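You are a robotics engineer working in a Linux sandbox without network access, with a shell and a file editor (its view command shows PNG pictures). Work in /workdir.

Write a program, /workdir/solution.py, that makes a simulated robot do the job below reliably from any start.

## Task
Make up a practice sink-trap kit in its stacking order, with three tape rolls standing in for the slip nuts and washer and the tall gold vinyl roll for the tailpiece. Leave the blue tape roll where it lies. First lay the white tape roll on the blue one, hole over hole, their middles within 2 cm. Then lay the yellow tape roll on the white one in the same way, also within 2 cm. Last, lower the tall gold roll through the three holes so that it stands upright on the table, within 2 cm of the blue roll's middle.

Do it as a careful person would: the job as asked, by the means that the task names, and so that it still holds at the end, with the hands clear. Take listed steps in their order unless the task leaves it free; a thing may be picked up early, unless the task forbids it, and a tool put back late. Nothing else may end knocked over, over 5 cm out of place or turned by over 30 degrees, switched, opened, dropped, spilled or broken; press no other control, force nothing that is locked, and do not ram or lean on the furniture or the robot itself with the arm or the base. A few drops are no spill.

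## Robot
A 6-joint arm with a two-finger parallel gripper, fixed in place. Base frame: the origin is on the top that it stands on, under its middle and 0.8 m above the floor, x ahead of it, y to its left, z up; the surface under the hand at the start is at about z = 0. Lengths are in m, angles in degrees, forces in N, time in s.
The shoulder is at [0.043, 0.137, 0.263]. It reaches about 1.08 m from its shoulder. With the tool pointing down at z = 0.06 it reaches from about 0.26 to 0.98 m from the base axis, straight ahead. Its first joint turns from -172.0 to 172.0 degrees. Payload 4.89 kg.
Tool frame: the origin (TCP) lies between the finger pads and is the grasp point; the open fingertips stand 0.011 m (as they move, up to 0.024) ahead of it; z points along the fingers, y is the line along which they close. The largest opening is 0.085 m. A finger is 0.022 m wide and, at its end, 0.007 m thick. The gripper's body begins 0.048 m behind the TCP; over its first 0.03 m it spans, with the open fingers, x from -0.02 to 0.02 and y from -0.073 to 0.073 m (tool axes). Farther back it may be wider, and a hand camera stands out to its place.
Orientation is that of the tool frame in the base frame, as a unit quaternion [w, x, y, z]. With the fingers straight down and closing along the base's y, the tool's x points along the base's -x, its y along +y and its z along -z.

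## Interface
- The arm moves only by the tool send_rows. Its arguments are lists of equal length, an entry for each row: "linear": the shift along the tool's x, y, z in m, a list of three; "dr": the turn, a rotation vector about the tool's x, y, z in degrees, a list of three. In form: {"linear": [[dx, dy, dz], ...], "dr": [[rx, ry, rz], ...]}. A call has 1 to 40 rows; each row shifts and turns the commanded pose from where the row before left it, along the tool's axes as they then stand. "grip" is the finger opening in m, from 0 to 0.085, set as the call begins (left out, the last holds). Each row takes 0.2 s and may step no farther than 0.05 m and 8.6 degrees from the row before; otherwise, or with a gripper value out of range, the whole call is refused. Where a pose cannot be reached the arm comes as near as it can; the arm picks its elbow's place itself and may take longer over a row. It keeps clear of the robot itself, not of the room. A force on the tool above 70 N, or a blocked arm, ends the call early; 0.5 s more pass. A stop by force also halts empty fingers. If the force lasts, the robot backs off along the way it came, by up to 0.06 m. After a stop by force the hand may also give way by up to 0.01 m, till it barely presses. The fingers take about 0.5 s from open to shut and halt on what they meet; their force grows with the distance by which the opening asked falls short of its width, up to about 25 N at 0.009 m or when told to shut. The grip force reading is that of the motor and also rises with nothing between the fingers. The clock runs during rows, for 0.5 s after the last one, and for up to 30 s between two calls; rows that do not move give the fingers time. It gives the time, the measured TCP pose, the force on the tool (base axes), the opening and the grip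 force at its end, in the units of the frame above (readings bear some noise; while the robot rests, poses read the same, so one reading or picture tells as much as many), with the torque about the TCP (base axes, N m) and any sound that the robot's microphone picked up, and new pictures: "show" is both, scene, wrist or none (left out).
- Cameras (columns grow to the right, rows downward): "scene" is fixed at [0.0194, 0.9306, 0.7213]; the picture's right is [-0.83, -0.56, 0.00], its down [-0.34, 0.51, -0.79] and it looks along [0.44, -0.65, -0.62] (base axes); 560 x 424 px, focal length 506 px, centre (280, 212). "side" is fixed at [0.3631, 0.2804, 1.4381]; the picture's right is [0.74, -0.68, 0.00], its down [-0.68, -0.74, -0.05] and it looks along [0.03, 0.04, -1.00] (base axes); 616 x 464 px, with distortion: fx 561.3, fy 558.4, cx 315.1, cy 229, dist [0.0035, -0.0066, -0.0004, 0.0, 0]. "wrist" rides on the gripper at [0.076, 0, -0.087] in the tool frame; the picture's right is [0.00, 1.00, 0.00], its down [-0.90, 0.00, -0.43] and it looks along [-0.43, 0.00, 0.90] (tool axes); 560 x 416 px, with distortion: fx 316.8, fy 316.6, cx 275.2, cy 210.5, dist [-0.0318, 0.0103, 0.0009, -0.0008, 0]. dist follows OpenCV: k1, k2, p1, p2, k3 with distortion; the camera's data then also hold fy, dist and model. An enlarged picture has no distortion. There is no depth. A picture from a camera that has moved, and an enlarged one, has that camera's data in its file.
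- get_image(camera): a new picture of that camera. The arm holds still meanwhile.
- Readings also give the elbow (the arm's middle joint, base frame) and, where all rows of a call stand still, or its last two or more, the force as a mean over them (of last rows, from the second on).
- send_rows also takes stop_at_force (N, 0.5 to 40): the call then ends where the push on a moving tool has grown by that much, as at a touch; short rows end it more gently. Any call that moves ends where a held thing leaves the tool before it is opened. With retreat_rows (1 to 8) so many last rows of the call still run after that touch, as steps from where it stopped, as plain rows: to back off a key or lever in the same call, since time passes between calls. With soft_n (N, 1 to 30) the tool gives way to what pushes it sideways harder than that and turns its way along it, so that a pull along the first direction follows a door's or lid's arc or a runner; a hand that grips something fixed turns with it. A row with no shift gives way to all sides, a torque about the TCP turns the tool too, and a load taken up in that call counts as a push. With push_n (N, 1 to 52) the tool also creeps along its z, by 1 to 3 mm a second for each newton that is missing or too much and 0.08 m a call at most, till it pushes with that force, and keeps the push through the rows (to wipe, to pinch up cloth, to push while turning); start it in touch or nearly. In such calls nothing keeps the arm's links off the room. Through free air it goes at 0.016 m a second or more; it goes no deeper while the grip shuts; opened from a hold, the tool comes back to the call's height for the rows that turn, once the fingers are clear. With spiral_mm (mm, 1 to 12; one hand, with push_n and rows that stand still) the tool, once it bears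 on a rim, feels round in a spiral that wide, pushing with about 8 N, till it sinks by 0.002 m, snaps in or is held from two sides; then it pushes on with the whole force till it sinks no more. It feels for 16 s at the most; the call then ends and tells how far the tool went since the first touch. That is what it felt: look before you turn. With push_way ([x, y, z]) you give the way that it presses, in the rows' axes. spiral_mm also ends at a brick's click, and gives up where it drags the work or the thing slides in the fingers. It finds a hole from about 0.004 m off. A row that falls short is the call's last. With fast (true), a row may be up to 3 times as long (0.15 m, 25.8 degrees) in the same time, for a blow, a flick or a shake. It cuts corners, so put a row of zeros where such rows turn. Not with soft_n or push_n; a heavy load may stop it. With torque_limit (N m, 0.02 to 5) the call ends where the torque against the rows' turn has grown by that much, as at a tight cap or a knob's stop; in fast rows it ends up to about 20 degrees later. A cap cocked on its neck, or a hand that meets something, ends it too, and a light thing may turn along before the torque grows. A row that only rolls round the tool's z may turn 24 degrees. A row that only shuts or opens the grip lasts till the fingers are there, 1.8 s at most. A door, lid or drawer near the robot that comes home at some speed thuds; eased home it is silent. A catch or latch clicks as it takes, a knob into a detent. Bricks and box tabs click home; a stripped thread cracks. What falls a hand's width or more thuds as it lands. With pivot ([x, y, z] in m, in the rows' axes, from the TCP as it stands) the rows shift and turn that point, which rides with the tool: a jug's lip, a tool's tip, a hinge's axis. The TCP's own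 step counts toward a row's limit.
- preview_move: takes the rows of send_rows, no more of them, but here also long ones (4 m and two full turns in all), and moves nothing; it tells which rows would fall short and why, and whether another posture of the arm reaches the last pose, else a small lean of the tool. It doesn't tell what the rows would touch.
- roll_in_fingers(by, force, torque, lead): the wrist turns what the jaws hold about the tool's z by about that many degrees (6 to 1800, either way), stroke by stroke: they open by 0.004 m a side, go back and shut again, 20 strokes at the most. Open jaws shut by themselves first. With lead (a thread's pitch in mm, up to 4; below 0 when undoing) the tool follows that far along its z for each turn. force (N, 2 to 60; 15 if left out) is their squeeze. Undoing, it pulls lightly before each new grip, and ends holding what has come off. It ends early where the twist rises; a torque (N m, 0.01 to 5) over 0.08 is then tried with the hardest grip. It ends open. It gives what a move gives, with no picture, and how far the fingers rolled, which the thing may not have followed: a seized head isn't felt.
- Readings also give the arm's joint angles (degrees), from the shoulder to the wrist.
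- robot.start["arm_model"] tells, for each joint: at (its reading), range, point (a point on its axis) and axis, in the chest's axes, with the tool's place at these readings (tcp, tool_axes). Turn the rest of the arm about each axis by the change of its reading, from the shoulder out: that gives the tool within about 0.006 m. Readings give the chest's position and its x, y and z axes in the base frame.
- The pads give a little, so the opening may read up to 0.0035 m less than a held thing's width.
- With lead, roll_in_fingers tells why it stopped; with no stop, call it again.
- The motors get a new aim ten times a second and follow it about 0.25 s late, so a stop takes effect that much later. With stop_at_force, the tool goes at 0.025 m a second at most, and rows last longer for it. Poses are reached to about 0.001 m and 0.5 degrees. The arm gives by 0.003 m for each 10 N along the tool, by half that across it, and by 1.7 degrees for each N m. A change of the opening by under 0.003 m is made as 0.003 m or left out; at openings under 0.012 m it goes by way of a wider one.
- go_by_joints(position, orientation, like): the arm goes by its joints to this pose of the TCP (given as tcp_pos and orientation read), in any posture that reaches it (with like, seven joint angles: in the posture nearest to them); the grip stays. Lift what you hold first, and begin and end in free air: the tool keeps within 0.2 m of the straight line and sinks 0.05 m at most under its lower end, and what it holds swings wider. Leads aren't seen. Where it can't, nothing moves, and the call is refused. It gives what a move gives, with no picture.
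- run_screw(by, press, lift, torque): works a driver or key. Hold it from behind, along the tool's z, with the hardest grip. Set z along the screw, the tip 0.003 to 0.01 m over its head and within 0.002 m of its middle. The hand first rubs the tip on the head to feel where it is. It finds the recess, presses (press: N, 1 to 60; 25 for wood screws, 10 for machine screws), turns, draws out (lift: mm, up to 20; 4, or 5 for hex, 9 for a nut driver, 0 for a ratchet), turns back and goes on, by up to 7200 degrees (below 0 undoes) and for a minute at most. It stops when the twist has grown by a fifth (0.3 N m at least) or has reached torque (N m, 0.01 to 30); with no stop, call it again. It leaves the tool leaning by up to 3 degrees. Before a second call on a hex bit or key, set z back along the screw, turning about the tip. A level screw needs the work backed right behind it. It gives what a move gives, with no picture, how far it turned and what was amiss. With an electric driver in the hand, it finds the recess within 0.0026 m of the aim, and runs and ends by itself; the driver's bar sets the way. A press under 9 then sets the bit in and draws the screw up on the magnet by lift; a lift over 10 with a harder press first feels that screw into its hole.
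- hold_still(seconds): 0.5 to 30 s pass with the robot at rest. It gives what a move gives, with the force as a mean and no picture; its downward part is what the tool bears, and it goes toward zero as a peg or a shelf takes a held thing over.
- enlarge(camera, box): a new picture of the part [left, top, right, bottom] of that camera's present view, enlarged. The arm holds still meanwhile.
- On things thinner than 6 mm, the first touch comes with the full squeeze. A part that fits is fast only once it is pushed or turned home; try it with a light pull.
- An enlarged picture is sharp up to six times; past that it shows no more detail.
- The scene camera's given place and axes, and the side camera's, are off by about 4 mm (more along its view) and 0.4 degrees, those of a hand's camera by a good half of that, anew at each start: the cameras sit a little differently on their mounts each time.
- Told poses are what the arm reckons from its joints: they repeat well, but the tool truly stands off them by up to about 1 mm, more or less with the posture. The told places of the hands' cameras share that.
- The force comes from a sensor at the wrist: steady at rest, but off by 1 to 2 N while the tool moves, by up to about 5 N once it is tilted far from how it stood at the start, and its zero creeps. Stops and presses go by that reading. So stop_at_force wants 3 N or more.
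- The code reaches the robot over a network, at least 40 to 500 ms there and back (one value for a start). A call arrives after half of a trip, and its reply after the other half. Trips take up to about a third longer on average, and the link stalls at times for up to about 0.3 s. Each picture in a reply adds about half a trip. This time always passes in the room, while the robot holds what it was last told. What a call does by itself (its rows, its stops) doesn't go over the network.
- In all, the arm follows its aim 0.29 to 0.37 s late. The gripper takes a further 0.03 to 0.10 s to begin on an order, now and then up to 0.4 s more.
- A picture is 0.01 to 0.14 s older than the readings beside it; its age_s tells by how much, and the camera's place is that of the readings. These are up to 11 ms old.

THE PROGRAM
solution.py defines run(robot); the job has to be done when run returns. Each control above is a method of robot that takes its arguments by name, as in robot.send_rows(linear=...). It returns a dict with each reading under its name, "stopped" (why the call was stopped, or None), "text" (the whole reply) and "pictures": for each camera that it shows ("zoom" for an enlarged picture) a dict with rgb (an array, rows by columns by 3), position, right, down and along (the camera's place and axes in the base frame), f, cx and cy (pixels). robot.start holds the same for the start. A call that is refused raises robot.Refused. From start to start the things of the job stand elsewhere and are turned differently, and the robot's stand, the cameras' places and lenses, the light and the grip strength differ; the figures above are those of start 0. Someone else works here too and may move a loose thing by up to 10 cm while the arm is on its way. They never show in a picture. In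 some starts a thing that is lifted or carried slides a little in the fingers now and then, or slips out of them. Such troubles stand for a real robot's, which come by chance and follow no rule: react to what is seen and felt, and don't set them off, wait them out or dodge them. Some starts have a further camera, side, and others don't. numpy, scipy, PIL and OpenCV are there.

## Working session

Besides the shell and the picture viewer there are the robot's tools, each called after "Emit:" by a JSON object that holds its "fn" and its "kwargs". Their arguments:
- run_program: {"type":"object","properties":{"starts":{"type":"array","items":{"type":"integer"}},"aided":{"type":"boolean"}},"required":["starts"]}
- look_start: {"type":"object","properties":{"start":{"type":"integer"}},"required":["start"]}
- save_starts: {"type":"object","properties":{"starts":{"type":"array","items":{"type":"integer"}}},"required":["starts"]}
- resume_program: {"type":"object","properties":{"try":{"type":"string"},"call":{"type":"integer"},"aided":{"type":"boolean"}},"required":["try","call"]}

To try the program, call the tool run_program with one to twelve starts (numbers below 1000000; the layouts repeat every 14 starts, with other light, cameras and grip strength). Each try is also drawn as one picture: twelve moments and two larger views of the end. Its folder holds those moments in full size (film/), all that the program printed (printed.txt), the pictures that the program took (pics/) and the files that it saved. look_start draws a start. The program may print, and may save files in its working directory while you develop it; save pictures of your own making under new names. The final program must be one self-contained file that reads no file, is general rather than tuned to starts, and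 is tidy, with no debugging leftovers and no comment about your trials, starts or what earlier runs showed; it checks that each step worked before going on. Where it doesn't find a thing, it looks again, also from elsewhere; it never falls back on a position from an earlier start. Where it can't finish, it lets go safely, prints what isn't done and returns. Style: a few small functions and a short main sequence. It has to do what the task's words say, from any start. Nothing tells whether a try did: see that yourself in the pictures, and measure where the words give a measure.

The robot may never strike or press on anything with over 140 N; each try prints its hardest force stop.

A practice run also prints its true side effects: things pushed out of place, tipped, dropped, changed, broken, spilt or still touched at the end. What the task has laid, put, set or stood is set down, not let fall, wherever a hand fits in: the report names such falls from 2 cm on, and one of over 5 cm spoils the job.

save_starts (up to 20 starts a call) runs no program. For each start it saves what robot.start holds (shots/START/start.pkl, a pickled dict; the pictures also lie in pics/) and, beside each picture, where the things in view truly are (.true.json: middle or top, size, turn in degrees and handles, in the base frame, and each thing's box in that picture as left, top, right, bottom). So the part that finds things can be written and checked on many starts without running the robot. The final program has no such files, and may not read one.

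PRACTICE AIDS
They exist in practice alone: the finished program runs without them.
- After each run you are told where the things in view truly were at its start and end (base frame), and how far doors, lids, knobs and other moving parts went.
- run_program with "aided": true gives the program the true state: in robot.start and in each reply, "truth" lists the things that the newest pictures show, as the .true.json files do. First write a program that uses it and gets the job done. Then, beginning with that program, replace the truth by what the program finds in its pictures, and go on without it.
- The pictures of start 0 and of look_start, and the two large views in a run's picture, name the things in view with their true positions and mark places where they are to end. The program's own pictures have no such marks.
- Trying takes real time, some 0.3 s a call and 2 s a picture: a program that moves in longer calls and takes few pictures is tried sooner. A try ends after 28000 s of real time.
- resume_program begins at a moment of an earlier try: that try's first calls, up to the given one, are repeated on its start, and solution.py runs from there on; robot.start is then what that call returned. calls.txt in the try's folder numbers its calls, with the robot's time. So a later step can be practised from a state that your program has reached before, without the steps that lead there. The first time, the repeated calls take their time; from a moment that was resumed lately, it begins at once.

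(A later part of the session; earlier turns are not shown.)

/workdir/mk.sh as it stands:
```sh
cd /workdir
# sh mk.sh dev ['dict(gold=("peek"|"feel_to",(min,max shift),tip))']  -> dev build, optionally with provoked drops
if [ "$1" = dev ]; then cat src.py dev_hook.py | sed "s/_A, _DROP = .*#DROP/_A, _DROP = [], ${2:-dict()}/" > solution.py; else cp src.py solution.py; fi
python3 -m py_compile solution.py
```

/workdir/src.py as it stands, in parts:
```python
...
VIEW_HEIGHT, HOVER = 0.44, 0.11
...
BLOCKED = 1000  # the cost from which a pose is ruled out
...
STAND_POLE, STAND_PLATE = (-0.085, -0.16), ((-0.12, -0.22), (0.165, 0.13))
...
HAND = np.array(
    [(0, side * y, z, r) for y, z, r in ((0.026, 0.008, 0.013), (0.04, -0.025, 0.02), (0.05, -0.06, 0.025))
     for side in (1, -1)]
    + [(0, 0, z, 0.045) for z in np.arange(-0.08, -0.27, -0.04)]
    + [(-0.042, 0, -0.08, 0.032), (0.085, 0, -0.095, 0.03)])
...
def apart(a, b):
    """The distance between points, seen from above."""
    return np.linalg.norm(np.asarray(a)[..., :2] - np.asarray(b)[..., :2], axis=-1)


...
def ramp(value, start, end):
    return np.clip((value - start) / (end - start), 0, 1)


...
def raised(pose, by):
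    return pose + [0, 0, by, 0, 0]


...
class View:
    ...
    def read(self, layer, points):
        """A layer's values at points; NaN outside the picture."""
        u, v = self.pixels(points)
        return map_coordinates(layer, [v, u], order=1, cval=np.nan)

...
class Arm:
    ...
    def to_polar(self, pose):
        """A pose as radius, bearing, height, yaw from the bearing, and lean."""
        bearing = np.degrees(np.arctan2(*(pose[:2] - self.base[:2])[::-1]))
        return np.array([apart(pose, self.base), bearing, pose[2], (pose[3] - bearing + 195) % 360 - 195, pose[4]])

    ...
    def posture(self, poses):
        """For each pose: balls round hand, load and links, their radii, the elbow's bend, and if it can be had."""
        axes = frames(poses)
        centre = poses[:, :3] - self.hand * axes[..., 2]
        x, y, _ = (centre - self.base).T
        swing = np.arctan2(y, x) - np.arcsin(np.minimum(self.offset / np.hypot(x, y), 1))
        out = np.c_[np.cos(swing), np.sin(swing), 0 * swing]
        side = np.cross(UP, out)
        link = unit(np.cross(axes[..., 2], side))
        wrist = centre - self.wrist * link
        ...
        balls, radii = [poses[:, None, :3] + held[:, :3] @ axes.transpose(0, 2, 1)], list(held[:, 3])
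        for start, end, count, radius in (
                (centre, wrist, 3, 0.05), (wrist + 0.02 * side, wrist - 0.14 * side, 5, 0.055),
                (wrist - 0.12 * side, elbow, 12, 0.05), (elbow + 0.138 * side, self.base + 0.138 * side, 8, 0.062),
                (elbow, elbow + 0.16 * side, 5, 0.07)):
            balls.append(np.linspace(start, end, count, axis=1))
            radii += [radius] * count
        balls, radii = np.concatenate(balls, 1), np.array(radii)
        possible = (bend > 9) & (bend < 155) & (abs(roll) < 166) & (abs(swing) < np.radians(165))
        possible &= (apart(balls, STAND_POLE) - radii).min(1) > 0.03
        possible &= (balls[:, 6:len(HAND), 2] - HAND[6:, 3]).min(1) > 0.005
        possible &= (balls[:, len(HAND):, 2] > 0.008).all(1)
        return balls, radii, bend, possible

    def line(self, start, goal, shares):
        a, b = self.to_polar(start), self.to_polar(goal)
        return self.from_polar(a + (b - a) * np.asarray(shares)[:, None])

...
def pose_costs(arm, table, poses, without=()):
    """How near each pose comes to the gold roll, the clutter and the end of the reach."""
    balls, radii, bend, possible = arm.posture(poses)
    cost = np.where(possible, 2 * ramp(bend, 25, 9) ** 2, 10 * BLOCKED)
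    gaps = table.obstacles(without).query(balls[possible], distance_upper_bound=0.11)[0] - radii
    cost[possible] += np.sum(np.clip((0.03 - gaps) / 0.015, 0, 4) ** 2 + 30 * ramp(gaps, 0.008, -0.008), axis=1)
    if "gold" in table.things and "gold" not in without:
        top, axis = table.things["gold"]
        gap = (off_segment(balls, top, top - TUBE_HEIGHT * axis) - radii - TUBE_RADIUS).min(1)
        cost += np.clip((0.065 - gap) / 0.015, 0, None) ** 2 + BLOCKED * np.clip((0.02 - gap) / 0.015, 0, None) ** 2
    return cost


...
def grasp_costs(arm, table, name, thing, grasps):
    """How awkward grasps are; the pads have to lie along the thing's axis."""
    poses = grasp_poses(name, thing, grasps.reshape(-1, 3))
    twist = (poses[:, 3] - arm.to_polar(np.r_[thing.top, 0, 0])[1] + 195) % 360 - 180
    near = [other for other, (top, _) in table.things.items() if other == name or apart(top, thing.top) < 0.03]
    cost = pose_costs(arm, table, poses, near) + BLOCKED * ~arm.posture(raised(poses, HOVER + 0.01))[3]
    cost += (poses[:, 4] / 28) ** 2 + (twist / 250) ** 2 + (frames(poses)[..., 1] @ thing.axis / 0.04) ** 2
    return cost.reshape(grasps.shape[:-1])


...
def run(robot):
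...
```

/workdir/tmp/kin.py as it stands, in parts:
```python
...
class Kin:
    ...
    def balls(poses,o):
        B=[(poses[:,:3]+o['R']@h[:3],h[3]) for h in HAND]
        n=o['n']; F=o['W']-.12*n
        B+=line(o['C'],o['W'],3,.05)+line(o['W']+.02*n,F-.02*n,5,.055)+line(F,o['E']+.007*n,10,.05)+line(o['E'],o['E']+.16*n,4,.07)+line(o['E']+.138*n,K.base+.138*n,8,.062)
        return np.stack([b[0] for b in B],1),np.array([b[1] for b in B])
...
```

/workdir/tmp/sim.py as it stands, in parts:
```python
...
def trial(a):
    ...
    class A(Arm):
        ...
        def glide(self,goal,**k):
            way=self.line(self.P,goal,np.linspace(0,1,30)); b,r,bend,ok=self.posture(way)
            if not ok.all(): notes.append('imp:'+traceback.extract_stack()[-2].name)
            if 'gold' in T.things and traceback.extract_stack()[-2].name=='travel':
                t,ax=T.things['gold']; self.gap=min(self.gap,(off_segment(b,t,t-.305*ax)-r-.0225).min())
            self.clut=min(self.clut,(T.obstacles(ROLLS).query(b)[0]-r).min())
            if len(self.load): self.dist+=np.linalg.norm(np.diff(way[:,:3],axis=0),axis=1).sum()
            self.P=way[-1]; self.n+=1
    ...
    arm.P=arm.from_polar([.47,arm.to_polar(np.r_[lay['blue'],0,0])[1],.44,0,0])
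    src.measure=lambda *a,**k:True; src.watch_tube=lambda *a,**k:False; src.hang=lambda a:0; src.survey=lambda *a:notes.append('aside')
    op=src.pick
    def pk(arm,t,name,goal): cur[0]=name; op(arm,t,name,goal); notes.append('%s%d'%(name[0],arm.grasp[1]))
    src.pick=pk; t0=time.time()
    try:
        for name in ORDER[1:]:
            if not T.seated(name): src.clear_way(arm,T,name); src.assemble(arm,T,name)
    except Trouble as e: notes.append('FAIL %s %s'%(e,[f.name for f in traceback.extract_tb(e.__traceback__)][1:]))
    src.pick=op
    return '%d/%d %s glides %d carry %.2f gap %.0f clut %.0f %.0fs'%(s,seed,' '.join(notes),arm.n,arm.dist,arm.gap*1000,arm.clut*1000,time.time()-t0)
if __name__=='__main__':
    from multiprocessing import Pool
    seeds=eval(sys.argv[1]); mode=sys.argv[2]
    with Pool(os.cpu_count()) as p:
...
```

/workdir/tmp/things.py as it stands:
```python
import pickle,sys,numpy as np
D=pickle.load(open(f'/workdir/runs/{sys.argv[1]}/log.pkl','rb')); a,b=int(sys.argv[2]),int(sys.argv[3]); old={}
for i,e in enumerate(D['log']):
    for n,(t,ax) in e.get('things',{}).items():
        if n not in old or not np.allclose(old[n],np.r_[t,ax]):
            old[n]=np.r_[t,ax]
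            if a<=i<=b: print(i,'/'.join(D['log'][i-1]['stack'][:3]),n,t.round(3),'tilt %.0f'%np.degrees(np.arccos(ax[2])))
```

```bash
cd /workdir && python3 - <<'E'
s=open('src.py').read()
def between(a,b,new):
    global s
    i=s.index(a); j=s.index(b,i) if b else len(s)
    s=s[:i]+new+s[j:]
def rep(a,b):
    global s
    assert s.count(a)==1,(a,s.count(a)); s=s.replace(a,b)
between('        possible = (bend > 9)','    def line(','''        pole = (apart(balls, STAND_POLE) - radii).min(1)
        possible = (bend > 9) & (bend < 156) & (abs(roll) < 166) & (abs(swing) < np.radians(165)) & (pole > 0.02)
        possible &= (balls[:, 6:len(HAND), 2] - HAND[6:, 3]).min(1) > 0.005
        possible &= (balls[:, len(HAND):, 2] > 0.008).all(1)
        limits = np.array([ramp(bend, 25, 9), ramp(bend, 148, 156), ramp(abs(roll), 150, 166), ramp(pole, 0.06, 0.02)])
        return balls, radii, np.where(possible, 3 * np.sum(limits ** 2, axis=0), 10 * BLOCKED)

''')
rep("their radii, the elbow's bend, and if it can be had.","their radii, and a cost for nearing the arm's limits.")
rep('''    balls, radii, bend, possible = arm.posture(poses)
    cost = np.where(possible, 2 * ramp(bend, 25, 9) ** 2, 10 * BLOCKED)
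''','''    balls, radii, cost = arm.posture(poses)
    possible = cost < BLOCKED
''')
rep("pose_costs(arm, table, poses, near) + BLOCKED * ~arm.posture(raised(poses, HOVER + 0.01))[3]","pose_costs(arm, table, poses, near) + sum(arm.posture(raised(poses, by))[2] / 2 for by in (0.06, HOVER))")
open('src.py','w').write(s)
t=open('tmp/sim.py').read()
t=t.replace("b,r,bend,ok=self.posture(way)","b,r,ok=self.posture(way); ok=ok<1000")
t=t.replace("except Trouble as e: notes.append(","except Trouble as e:\n        tb=e.__traceback__\n        while tb.tb_next: tb=tb.tb_next\n        g=tb.tb_frame.f_locals.get('goal')\n        if g is not None and len(g)==5: notes.append(str((arm.to_polar(arm.pose).round(2),arm.to_polar(g).round(2),pose_costs(arm,T,np.array([arm.pose,g])).round(1))))\n        notes.append(")
open('tmp/sim.py','w').write(t)
E
python3 tmp/sim.py "range(0,7)" move > tmp/sim_move.txt; grep -E "FAIL|imp|aside" tmp/sim_move.txt; awk '{for(i=1;i<=NF;i++) if($i=="gap"&&$(i+1)<22 || $i=="clut"&&$(i+1)<5) {print; break}}' tmp/sim_move.txt | grep -vE "FAIL|imp|aside"; head -14 tmp/sim_move.txt
```

```text
10/3 w24 y44 g0 glides 28 carry 2.06 gap 21 clut 72 6s
11/4 w12 y12 g0 glides 30 carry 1.72 gap 16 clut 35 5s
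11/5 w20 y-40 g0 glides 26 carry 1.58 gap 19 clut 29 3s
2/6 w20 y20 g0 glides 26 carry 1.70 gap 8 clut 67 5s
0/0 w-24 y-24 g-4 glides 20 carry 1.40 gap 50 clut 28 3s
1/0 w-24 y36 g0 glides 20 carry 1.38 gap 51 clut 33 2s
2/0 w0 y12 g0 glides 20 carry 1.48 gap 51 clut 67 2s
3/0 w8 y0 g-4 glides 24 carry 1.46 gap 50 clut 31 3s
4/0 w0 y0 g0 glides 28 carry 2.24 gap 51 clut 37 6s
5/0 w0 y-40 g0 glides 24 carry 1.42 gap 46 clut 31 4s
6/0 w0 y0 g0 glides 24 carry 1.50 gap 51 clut 82 4s
7/0 w28 y44 g0 glides 30 carry 2.84 gap 32 clut 14 7s
8/0 w-16 y-24 g0 glides 22 carry 1.47 gap 40 clut 62 3s
9/0 w0 y0 g-4 glides 24 carry 1.33 gap 50 clut 15 4s
10/0 w-24 y44 g0 glides 26 carry 1.39 gap 51 clut 81 5s
11/0 w16 y16 g0 glides 28 carry 1.59 gap 44 clut 35 4s
12/0 w12 y-4 g12 glides 26 carry 1.78 gap 49 clut 25 5s
13/0 w-20 y-16 g0 glides 28 carry 1.55 gap 51 clut 14 6s
```

```bash
cd /workdir && sh mk.sh dev 'dict(gold=("peek",(0,0.01),12))'
```

```text
(no output)
```

Emit:
{"fn": "run_program", "kwargs": {"starts": [5,7,10], "aided": true}}

```text
start 5: the program ran to its end; ended at 262 s after 141 calls; force stops 0; side effects: vinyl roll tipped; vinyl roll was dropped, not set down; picture: runs/009_start5/film.png
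truly, at the start (base frame, m): masking tape middle [0.119, 0.782, 0.013], turned -28.0 degrees; masking tape middle [0.15, 0.448, 0.013], turned -90.0 degrees; masking tape middle [0.329, 0.867, 0.013], turned 78.0 degrees; vinyl roll middle [0.281, 0.503, 0.153], turned -105.0 degrees; craft table top [0.33, 0.7, 0.0], turned -90.0 degrees
truly, at the end (base frame, m): masking tape middle [0.15, 0.451, 0.038], turned -42.0 degrees; masking tape middle [0.15, 0.448, 0.013], turned -90.0 degrees; masking tape middle [0.15, 0.448, 0.063], turned -30.0 degrees; vinyl roll middle [0.26, 0.589, 0.021], turned -158.0 degrees; vinyl overhang middle [0.253, 0.77, 0.036], its own corners [[0.254, 0.781, 0.001], [0.254, 0.781, 0.001], [0.262, 0.776, 0.001], [0.262, 0.776, 0.001]], 39% lying open; snowflake tumbler middle [0.342, 0.719, 0.037], turned -120.0 degrees; weeding pen button middle [0.384, 0.597, 0.006], slid to -0.0 (shut 0.0, open 0.005); weeding pen middle [0.409, 0.535, 0.007], turned 21.0 degrees; glue bottle cap middle [0.522, 0.946, 0.12], turned -90.0 degrees; resin ball middle [0.202, 1.029, 0.023], turned -90.0 degrees
truly, parts that move: alcohol spray trigger turns from 0 (shut) to 20 (open) degrees: -0 at the start, -0 to -0 on the way, -0 at the end; weeding pen button slides from 0 (shut) to 5 (open) mm: -0 at the start, -0 to -0 on the way, -0 at the end; UV lamp key slides from 0 (shut) to 2 (open) mm: -0 at the start, -0 to -0 on the way, -0 at the end; UV lamp tray slides from 0 (shut) to 85 (open) mm: 0 at the start, 0 to 0 on the way, 0 at the end
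Trouble: the gold roll slipped out of the fingers
Trouble: the fingers did not shut on the gold roll
Trouble: the arm fell short of a pose
Trouble: the arm fell short of a pose
Trouble: the arm fell short of a pose
Trouble: the arm fell short of a pose
Trouble: the arm fell short of a pose
Trouble: the arm fell short of a pose
Trouble: the arm fell short of a pose
Trouble: the arm fell short of a pose
Trouble: the arm fell short of a pose
Not done: the gold roll is not in place

start 7: the program ran to its end; ended at 862 s after 322 calls; force stops 0; side effects: none; picture: runs/009_start7/film.png
truly, at the start (base frame, m): masking tape middle [0.475, 0.535, 0.013], turned 123.0 degrees; masking tape middle [0.508, 0.224, 0.013], turned -135.0 degrees; masking tape middle [0.731, 0.563, 0.013], turned -104.0 degrees; vinyl roll middle [0.574, 0.317, 0.153], turned 172.0 degrees; craft table top [0.728, 0.262, 0.0], turned -135.0 degrees; tumbler cradle middle [0.371, 0.025, 0.021], turned -135.0 degrees; blank tumbler middle [0.474, -0.085, 0.103], turned -135.0 degrees; weeding pen middle [0.668, 0.089, 0.007], turned -24.0 degrees; vinyl squeegee middle [0.24, -0.029, 0.006], turned -127.0 degrees; weeding pen button middle [0.693, 0.151, 0.006], slid to -0.0 (shut 0.0, open 0.005)
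truly, at the end (base frame, m): masking tape middle [0.504, 0.223, 0.038], turned 154.0 degrees; masking tape middle [0.508, 0.224, 0.013], turned -135.0 degrees; masking tape middle [0.499, 0.226, 0.063], turned -51.0 degrees; vinyl roll middle [0.504, 0.221, 0.153], turned 124.0 degrees; craft table top [0.728, 0.262, 0.0], turned -135.0 degrees
truly, parts that move: weeding pen button slides from 0 (shut) to 5 (open) mm: -0 at the start, -0 to -0 on the way, -0 at the end; alcohol spray trigger turns from 0 (shut) to 20 (open) degrees: -0 at the start, -0 to -0 on the way, -0 at the end; UV lamp key slides from 0 (shut) to 2 (open) mm: -0 at the start, -0 to -0 on the way, -0 at the end
Trouble: the gold roll slipped out of the fingers
Trouble: there is no free place for the gold roll
Trouble: there is no free place for the gold roll
Done: the kit is made up.

start 10: the program ran to its end; ended at 337 s after 162 calls; force stops 0; side effects: none; picture: runs/009_start10/film.png
truly, at the start (base frame, m): masking tape middle [0.471, 0.506, 0.013], turned 157.0 degrees; masking tape middle [0.384, 0.258, 0.013], turned -135.0 degrees; masking tape middle [0.754, 0.681, 0.013], turned 109.0 degrees; vinyl roll middle [0.527, 0.314, 0.153], turned -99.0 degrees; craft table top [0.728, 0.262, 0.0], turned -135.0 degrees; blank tumbler middle [0.474, -0.085, 0.103], turned -135.0 degrees; cured tumbler middle [0.612, -0.23, 0.103], turned -135.0 degrees; sanding block middle [0.456, -0.194, 0.015], turned -45.0 degrees; tumbler cradle middle [0.371, 0.025, 0.021], turned -135.0 degrees; weeding pen middle [0.668, 0.089, 0.007], turned -24.0 degrees; vinyl wad middle [0.337, -0.102, 0.01], turned -135.0 degrees; scrap dish middle [0.329, -0.11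, 0.015], turned -135.0 degrees; key ring blank middle [0.696, -0.189, 0.002], turned -105.0 degrees; mixing cup middle [0.414, -0.265, 0.031], turned -135.0 degrees; alcohol spray trigger middle [0.655, -0.392, 0.18], turned to -0.0 degrees (shut 0.0, open 20.0); vinyl sheet middle [0.762, -0.006, 0.0], its own corners [[0.642, 0.13, 0.0], [0.606, -0.096, 0.0], [0.881, -0.141, 0.0], [0.918, 0.085, 0.0]], 100% lying open
truly, at the end (base frame, m): masking tape middle [0.382, 0.261, 0.038], turned 151.0 degrees; masking tape middle [0.384, 0.258, 0.013], turned -135.0 degrees; masking tape middle [0.377, 0.258, 0.063], turned 102.0 degrees; vinyl roll middle [0.382, 0.256, 0.153], turned -89.0 degrees; craft table top [0.728, 0.262, 0.0], turned -135.0 degrees
truly, parts that move: alcohol spray trigger turns from 0 (shut) to 20 (open) degrees: -0 at the start, -0 to -0 on the way, -0 at the end; heat gun switch turns from -12 (shut) to 12 (open) degrees: -12 at the start, -12 to -12 on the way, -12 at the end; weeding pen button slides from 0 (shut) to 5 (open) mm: -0 at the start, -0 to -0 on the way, -0 at the end
Trouble: the gold roll slipped out of the fingers
Done: the kit is made up.
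```

```bash
cd /workdir && python3 tmp/show.py 009_start5 108 135 | cut -c1-230; python3 tmp/things.py 009_start5 100 141; echo; python3 tmp/show.py 009_start10 112 140 | cut -c1-200
```

```text
110 215s survey/locate/look_down/travel/glide 0.185 0.455 0.440 y  78 l -8 g0.0852 F [-0.2, 0.3, -0.4]  
112 218s survey/locate/look_down/glide 0.122 0.467 0.440 y  78 l -8 g0.0852 F [0.1, 0.2, -0.5]  
115 224s clear_way/pick/travel/glide 0.224 0.701 0.134 y 114 l-50 g0.0852 F [1.3, 1.0, 1.0]  
116 226s clear_way/pick/glide 0.224 0.701 0.074 y 114 l-50 g0.0852 F [0.8, 0.9, 0.8]  
117 227s clear_way/pick/feel_to 0.224 0.701 0.072 y 114 l-50 g0.0852 F [1.1, 0.8, 0.1] stopped in row 3: the force on the tool changed by as much as was asked; the commanded pose now lies on the row's line, as far along as the too
118 229s clear_way/pick/release/grip 0.224 0.701 0.072 y 114 l-50 g0.0852 F [0.9, 1.0, 0.1]  
119 232s clear_way/pick/release/glide 0.224 0.701 0.182 y 114 l-50 g0.0852 F [0.7, 1.2, 0.5]  
120 233s clear_way/pick/release/grip 0.224 0.702 0.182 y 114 l-50 g0.0852 F [0.9, 1.4, 0.2]  
121 235s release/grip 0.224 0.701 0.182 y 114 l-50 g0.0852 F [0.9, 1.1, 0.3]  
122 237s release/glide 0.224 0.700 0.255 y 115 l-50 g0.0852 F [1.4, 1.2, 0.2]  
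123 239s release/grip 0.224 0.700 0.255 y 115 l-50 g0.0852 F [1.4, 1.1, 0.1]  
124 240s release/glide 0.223 0.698 0.262 y 115 l-50 g0.0852 F [1.1, 1.4, -0.2]  
125 242s release/grip 0.223 0.698 0.262 y 115 l-50 g0.0852 F [1.3, 1.4, -0.1]  
126 243s release/glide 0.223 0.697 0.269 y 115 l-50 g0.0852 F [0.5, 1.4, 0.2]  
127 245s release/grip 0.223 0.697 0.269 y 115 l-50 g0.0852 F [0.4, 1.3, 0.2]  
128 246s release/glide 0.224 0.695 0.276 y 115 l-50 g0.0852 F [0.7, 1.4, 0.6]  
129 248s release/grip 0.224 0.695 0.276 y 115 l-50 g0.0852 F [1.1, 1.6, 0.3]  
130 250s release/glide 0.223 0.694 0.283 y 115 l-49 g0.0852 F [0.5, 1.0, -0.1]  
131 251s release/grip 0.223 0.694 0.283 y 115 l-49 g0.0852 F [0.9, 1.0, 0.2]  
132 253s release/glide 0.223 0.692 0.290 y 115 l-49 g0.0852 F [0.7, 1.0, 0.1]  
133 254s release/grip 0.223 0.692 0.290 y 115 l-49 g0.0852 F [1.0, 1.1, 0.3]  
134 256s release/glide 0.223 0.691 0.296 y 115 l-49 g0.0852 F [0.8, 0.7, 0.3]  
135 258s release/grip 0.223 0.691 0.297 y 115 l-49 g0.0852 F [0.9, 0.9, 0.3]  
104 survey/search/views gold [0.322 0.43  0.022] tilt 90
109 survey/search/locate gold [0.322 0.44  0.022] tilt 90
114 survey/locate/look_down gold [0.213 0.725 0.022] tilt 90
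114 survey/locate/look_down yellow [0.153 0.451 0.075] tilt 0

112 225s survey/locate/look_down/glide 0.410 0.316 0.440 y  38 l-13 g0.0852 F [0.6, -0.6, 0.6]  
115 235s clear_way/pick/travel/glide 0.212 0.350 0.136 y-174 l-46 g0.0852 F [1.4, -1.3, 0.9]  
116 237s clear_way/pick/glide 0.213 0.350 0.075 y-174 l-46 g0.0852 F [1.2, -1.5, 1.0]  
117 241s clear_way/pick/feel_to 0.212 0.350 0.025 y-174 l-46 g0.0852 F [1.3, -1.1, 1.1]  
118 244s clear_way/pick/grip 0.212 0.350 0.025 y-174 l-46 g0.0415 F [1.9, -0.6, 2.9]   ('v', 0.348, 0.363, 0.021, 90)
119 247s clear_way/pick/glide 0.213 0.349 0.135 y-174 l-46 g0.0415 F [1.5, -1.1, -1.2]   ('v', 0.349, 0.362, 0.131, 90)
121 253s clear_way/put_aside/set_down/travel/glide 0.361 0.426 0.311 y 111 l -7 g0.0415 F [-0.2, -0.5, -0.9]   ('v', 0.398, 0.328, 0.222, 51)
122 257s clear_way/put_aside/set_down/travel/glide 0.414 0.470 0.376 y  75 l 20 g0.0415 F [0.6, -0.9, -1.7]   ('v', 0.399, 0.42, 0.248, 24)
123 261s clear_way/put_aside/set_down/travel/glide 0.460 0.511 0.388 y  36 l 44 g0.0415 F [0.8, -1.4, -1.6]   ('v', 0.462, 0.512, 0.25, 0)
125 269s clear_way/put_aside/set_down/feel_to 0.458 0.510 0.291 y  36 l 44 g0.0415 F [1.1, -1.4, 0.6] stopped in row 35: the force on the tool changed by as much as was asked; the commanded pose now l
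126 272s clear_way/put_aside/set_down/release/grip 0.458 0.510 0.291 y  36 l 44 g0.0679 F [0.9, -1.5, -0.1]  
127 274s clear_way/put_aside/set_down/release/glide 0.458 0.509 0.401 y  36 l 44 g0.0679 F [1.4, -1.1, -0.8]   ('v', 0.458, 0.514, 0.153, 0)
128 276s clear_way/put_aside/set_down/release/grip 0.458 0.510 0.401 y  36 l 44 g0.0848 F [1.2, -1.3, -0.9]  
130 280s clear_way/survey/locate/look_down/travel/glide 0.448 0.443 0.440 y  52 l  2 g0.0848 F [0.0, -0.4, 0.2]  
132 283s clear_way/survey/locate/look_down/glide 0.398 0.482 0.439 y  52 l  2 g0.0848 F [0.6, -0.9, 0.6]  
135 288s clear_way/survey/locate/look_down/travel/glide 0.445 0.272 0.441 y  39 l-14 g0.0848 F [0.0, 0.2, 0.0]  
137 291s clear_way/survey/locate/look_down/glide 0.405 0.320 0.440 y  39 l-14 g0.0848 F [-0.2, -0.8, 0.8]  
```

View /workdir/runs/009_start5/film.png

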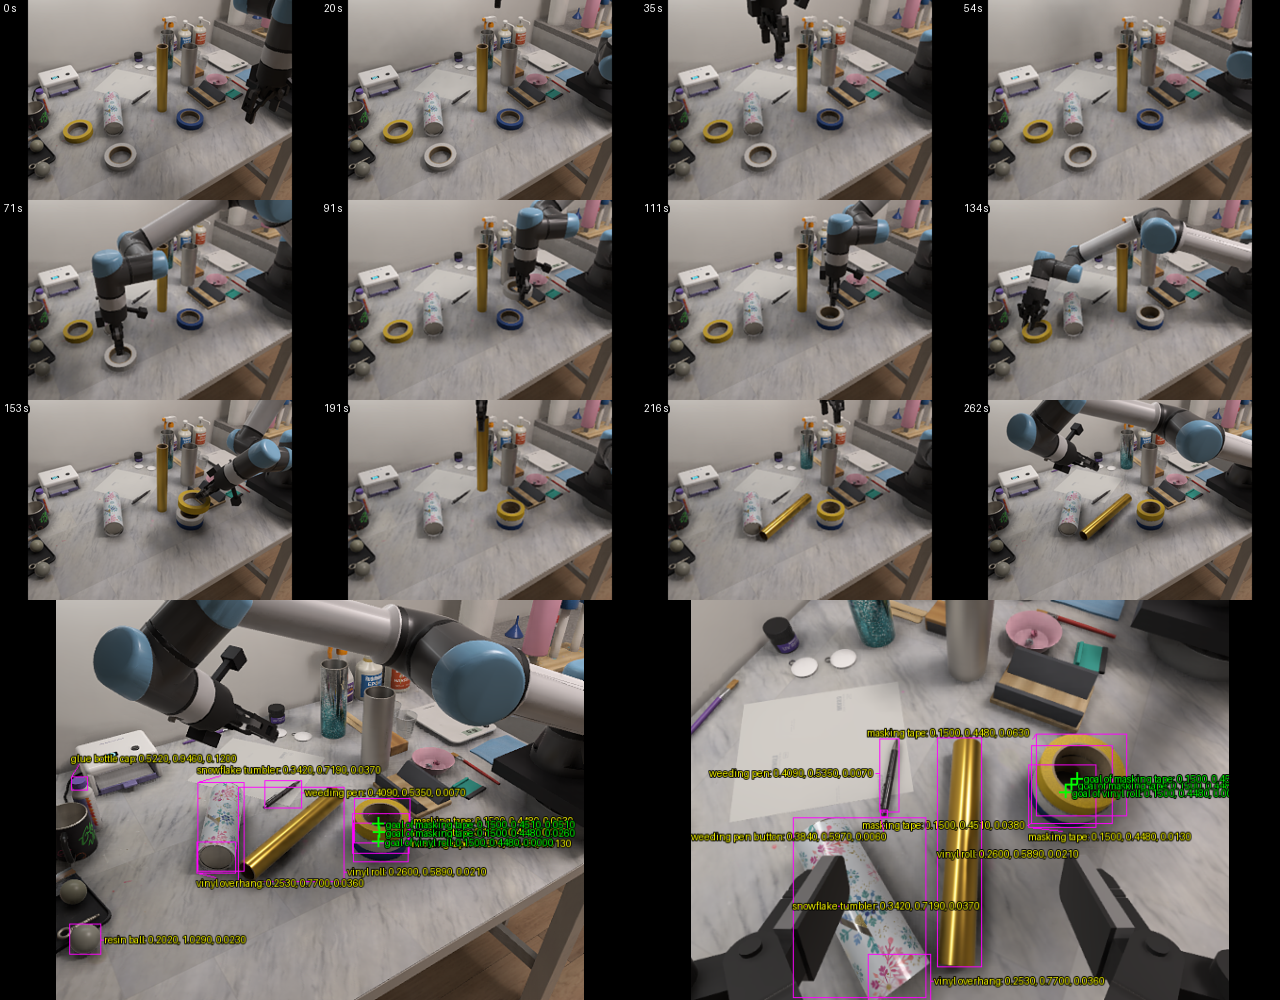

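```bash
cd /workdir && python3 tmp/show.py 009_start7 120 175 | grep -v look_down | sed 's/stopped in row.*tool got/TOUCH/; s/clear_way\///' | cut -c1-170 | head -40
```

```text
120 247s pick/glide 0.403 0.309 0.075 y  60 l-46 g0.0851 F [-0.2, -2.8, 2.5]  
121 251s pick/feel_to 0.404 0.310 0.025 y  60 l-46 g0.0851 F [0.4, -2.3, 1.7]  
122 253s pick/grip 0.404 0.310 0.025 y  60 l-46 g0.0416 F [0.0, -2.6, 2.4]   ('v', 0.348, 0.213, 0.021, 90)
123 256s pick/glide 0.404 0.309 0.135 y  60 l-46 g0.0416 F [0.1, -2.2, 0.7]   ('v', 0.347, 0.212, 0.129, 91)
125 263s put_aside/set_down/travel/glide 0.470 0.531 0.387 y  36 l 44 g0.0416 F [1.9, 3.7, -1.7]   ('v', 0.474, 0.534, 0.274, 180)
127 271s put_aside/set_down/feel_to 0.468 0.530 0.283 y  36 l 44 g0.0416 F [2.2, 3.9, -1.6]   ('v', 0.472, 0.533, 0.17, 180)
128 275s put_aside/set_down/feel_to 0.471 0.529 0.270 y  36 l 44 g0.0416 F [2.2, 4.0, -1.8]   ('v', 0.475, 0.533, 0.158, 180)
129 278s put_aside/set_down/glide 0.470 0.529 0.388 y  36 l 44 g0.0416 F [1.8, 3.8, -1.6]  
131 283s put_aside/set_down/travel/glide 0.310 0.400 0.388 y  12 l 44 g0.0416 F [2.3, 3.9, -1.6]   ('v', 0.316, 0.402, 0.276, 179)
133 292s put_aside/set_down/feel_to 0.309 0.400 0.285 y  12 l 44 g0.0416 F [2.0, 3.5, -1.6]   ('v', 0.313, 0.401, 0.172, 180)
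134 296s put_aside/set_down/feel_to 0.310 0.400 0.269 y  12 l 44 g0.0416 F [2.0, 3.8, -1.3]   ('v', 0.315, 0.401, 0.157, 180)
135 299s put_aside/set_down/glide 0.310 0.400 0.388 y  12 l 44 g0.0416 F [2.5, 3.5, -2.1]  
137 306s put_aside/set_down/travel/glide 0.620 0.491 0.389 y  24 l 44 g0.0416 F [1.9, 3.7, -1.5]   ('v', 0.625, 0.493, 0.277, 180)
139 315s put_aside/set_down/feel_to 0.621 0.491 0.285 y  24 l 44 g0.0416 F [1.8, 3.5, -1.3]   ('v', 0.626, 0.494, 0.172, 180)
140 319s put_aside/set_down/feel_to 0.620 0.490 0.271 y  24 l 44 g0.0416 F [2.2, 3.7, -1.8]   ('v', 0.625, 0.493, 0.159, 180)
141 322s put_aside/set_down/glide 0.619 0.490 0.388 y  24 l 44 g0.0416 F [2.0, 3.8, -2.0]   ('v', 0.624, 0.493, 0.275, 179)
143 325s put_aside/set_down/travel/glide 0.540 0.490 0.388 y  30 l 43 g0.0416 F [2.2, 4.0, -1.5]   ('v', 0.544, 0.492, 0.276, 180)
145 334s put_aside/set_down/feel_to 0.539 0.490 0.284 y  30 l 44 g0.0416 F [1.8, 3.8, -1.4]   ('v', 0.544, 0.493, 0.171, 179)
146 338s put_aside/set_down/feel_to 0.539 0.490 0.270 y  30 l 44 g0.0416 F [1.8, 4.1, -1.5]   ('v', 0.544, 0.493, 0.158, 180)
147 341s put_aside/set_down/glide 0.540 0.489 0.388 y  30 l 44 g0.0416 F [2.2, 4.1, -1.9]  
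149 350s put_aside/set_down/travel/glide 0.707 -0.011 0.387 y -18 l 44 g0.0416 F [1.6, 2.5, -1.1]   ('v', 0.712, -0.012, 0.275, 180)
150 354s put_aside/set_down/travel/glide 0.680 -0.140 0.388 y -30 l 44 g0.0416 F [1.5, 1.8, -1.3]   ('v', 0.684, -0.142, 0.276, 180)
152 362s put_aside/set_down/feel_to 0.678 -0.140 0.285 y -30 l 44 g0.0416 F [1.2, 2.2, -0.9]   ('v', 0.684, -0.142, 0.172, 180)
153 366s put_aside/set_down/feel_to 0.680 -0.140 0.270 y -30 l 44 g0.0416 F [1.5, 1.8, -0.8]   ('v', 0.685, -0.142, 0.157, 180)
154 370s put_aside/set_down/glide 0.680 -0.139 0.388 y -30 l 44 g0.0416 F [1.7, 2.0, -1.7]  
156 373s put_aside/set_down/travel/glide 0.750 -0.180 0.388 y -30 l 44 g0.0416 F [1.3, 2.2, -1.4]   ('v', 0.754, -0.183, 0.276, 180)
158 382s put_aside/set_down/feel_to 0.748 -0.179 0.284 y -30 l 44 g0.0416 F [1.0, 1.8, -0.7]   ('v', 0.753, -0.181, 0.172, 180)
159 386s put_aside/set_down/feel_to 0.750 -0.180 0.269 y -30 l 44 g0.0416 F [1.0, 2.1, -1.1]   ('v', 0.754, -0.182, 0.157, 180)
160 389s put_aside/set_down/glide 0.749 -0.180 0.388 y -30 l 44 g0.0416 F [1.5, 1.8, -1.4]  
162 398s put_aside/set_down/travel/glide 0.784 0.321 0.389 y   9 l 44 g0.0416 F [2.1, 3.7, -1.7]   ('v', 0.789, 0.323, 0.277, 179)
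163 403s put_aside/set_down/travel/glide 0.699 0.521 0.387 y  24 l 44 g0.0416 F [1.8, 3.7, -1.4]   ('v', 0.703, 0.522, 0.275, 180)
165 411s put_aside/set_down/feel_to 0.700 0.521 0.286 y  24 l 44 g0.0416 F [1.9, 3.6, -1.5]   ('v', 0.704, 0.524, 0.173, 180)
166 416s put_aside/set_down/feel_to 0.700 0.520 0.270 y  24 l 44 g0.0416 F [2.2, 4.1, -1.6]   ('v', 0.706, 0.522, 0.157, 179)
167 419s put_aside/set_down/glide 0.699 0.520 0.388 y  24 l 44 g0.0416 F [2.2, 3.9, -2.1]  
168 put_aside/set_down/travel preview_move  ('v', 0.705, 0.523, 0.275, 179)
169 425s put_aside/set_down/travel/glide 0.390 0.401 0.389 y  36 l 44 g0.0416 F [2.2, 4.0, -1.5]   ('v', 0.394, 0.403, 0.277, 180)
171 434s put_aside/set_down/feel_to 0.390 0.402 0.285 y  36 l 44 g0.0416 F [2.1, 4.4, -1.4]   ('v', 0.394, 0.406, 0.173, 179)
172 438s put_aside/set_down/feel_to 0.390 0.400 0.270 y  36 l 44 g0.0416 F [2.0, 4.1, -1.5]   ('v', 0.395, 0.403, 0.157, 179)
173 442s put_aside/set_down/glide 0.390 0.401 0.389 y  36 l 44 g0.0416 F [1.8, 3.8, -1.8]  
175 446s put_aside/set_down/travel/glide 0.470 0.529 0.388 y  36 l 44 g0.0416 F [2.1, 3.8, -1.7]   ('v', 0.474, 0.532, 0.275, 180)
```

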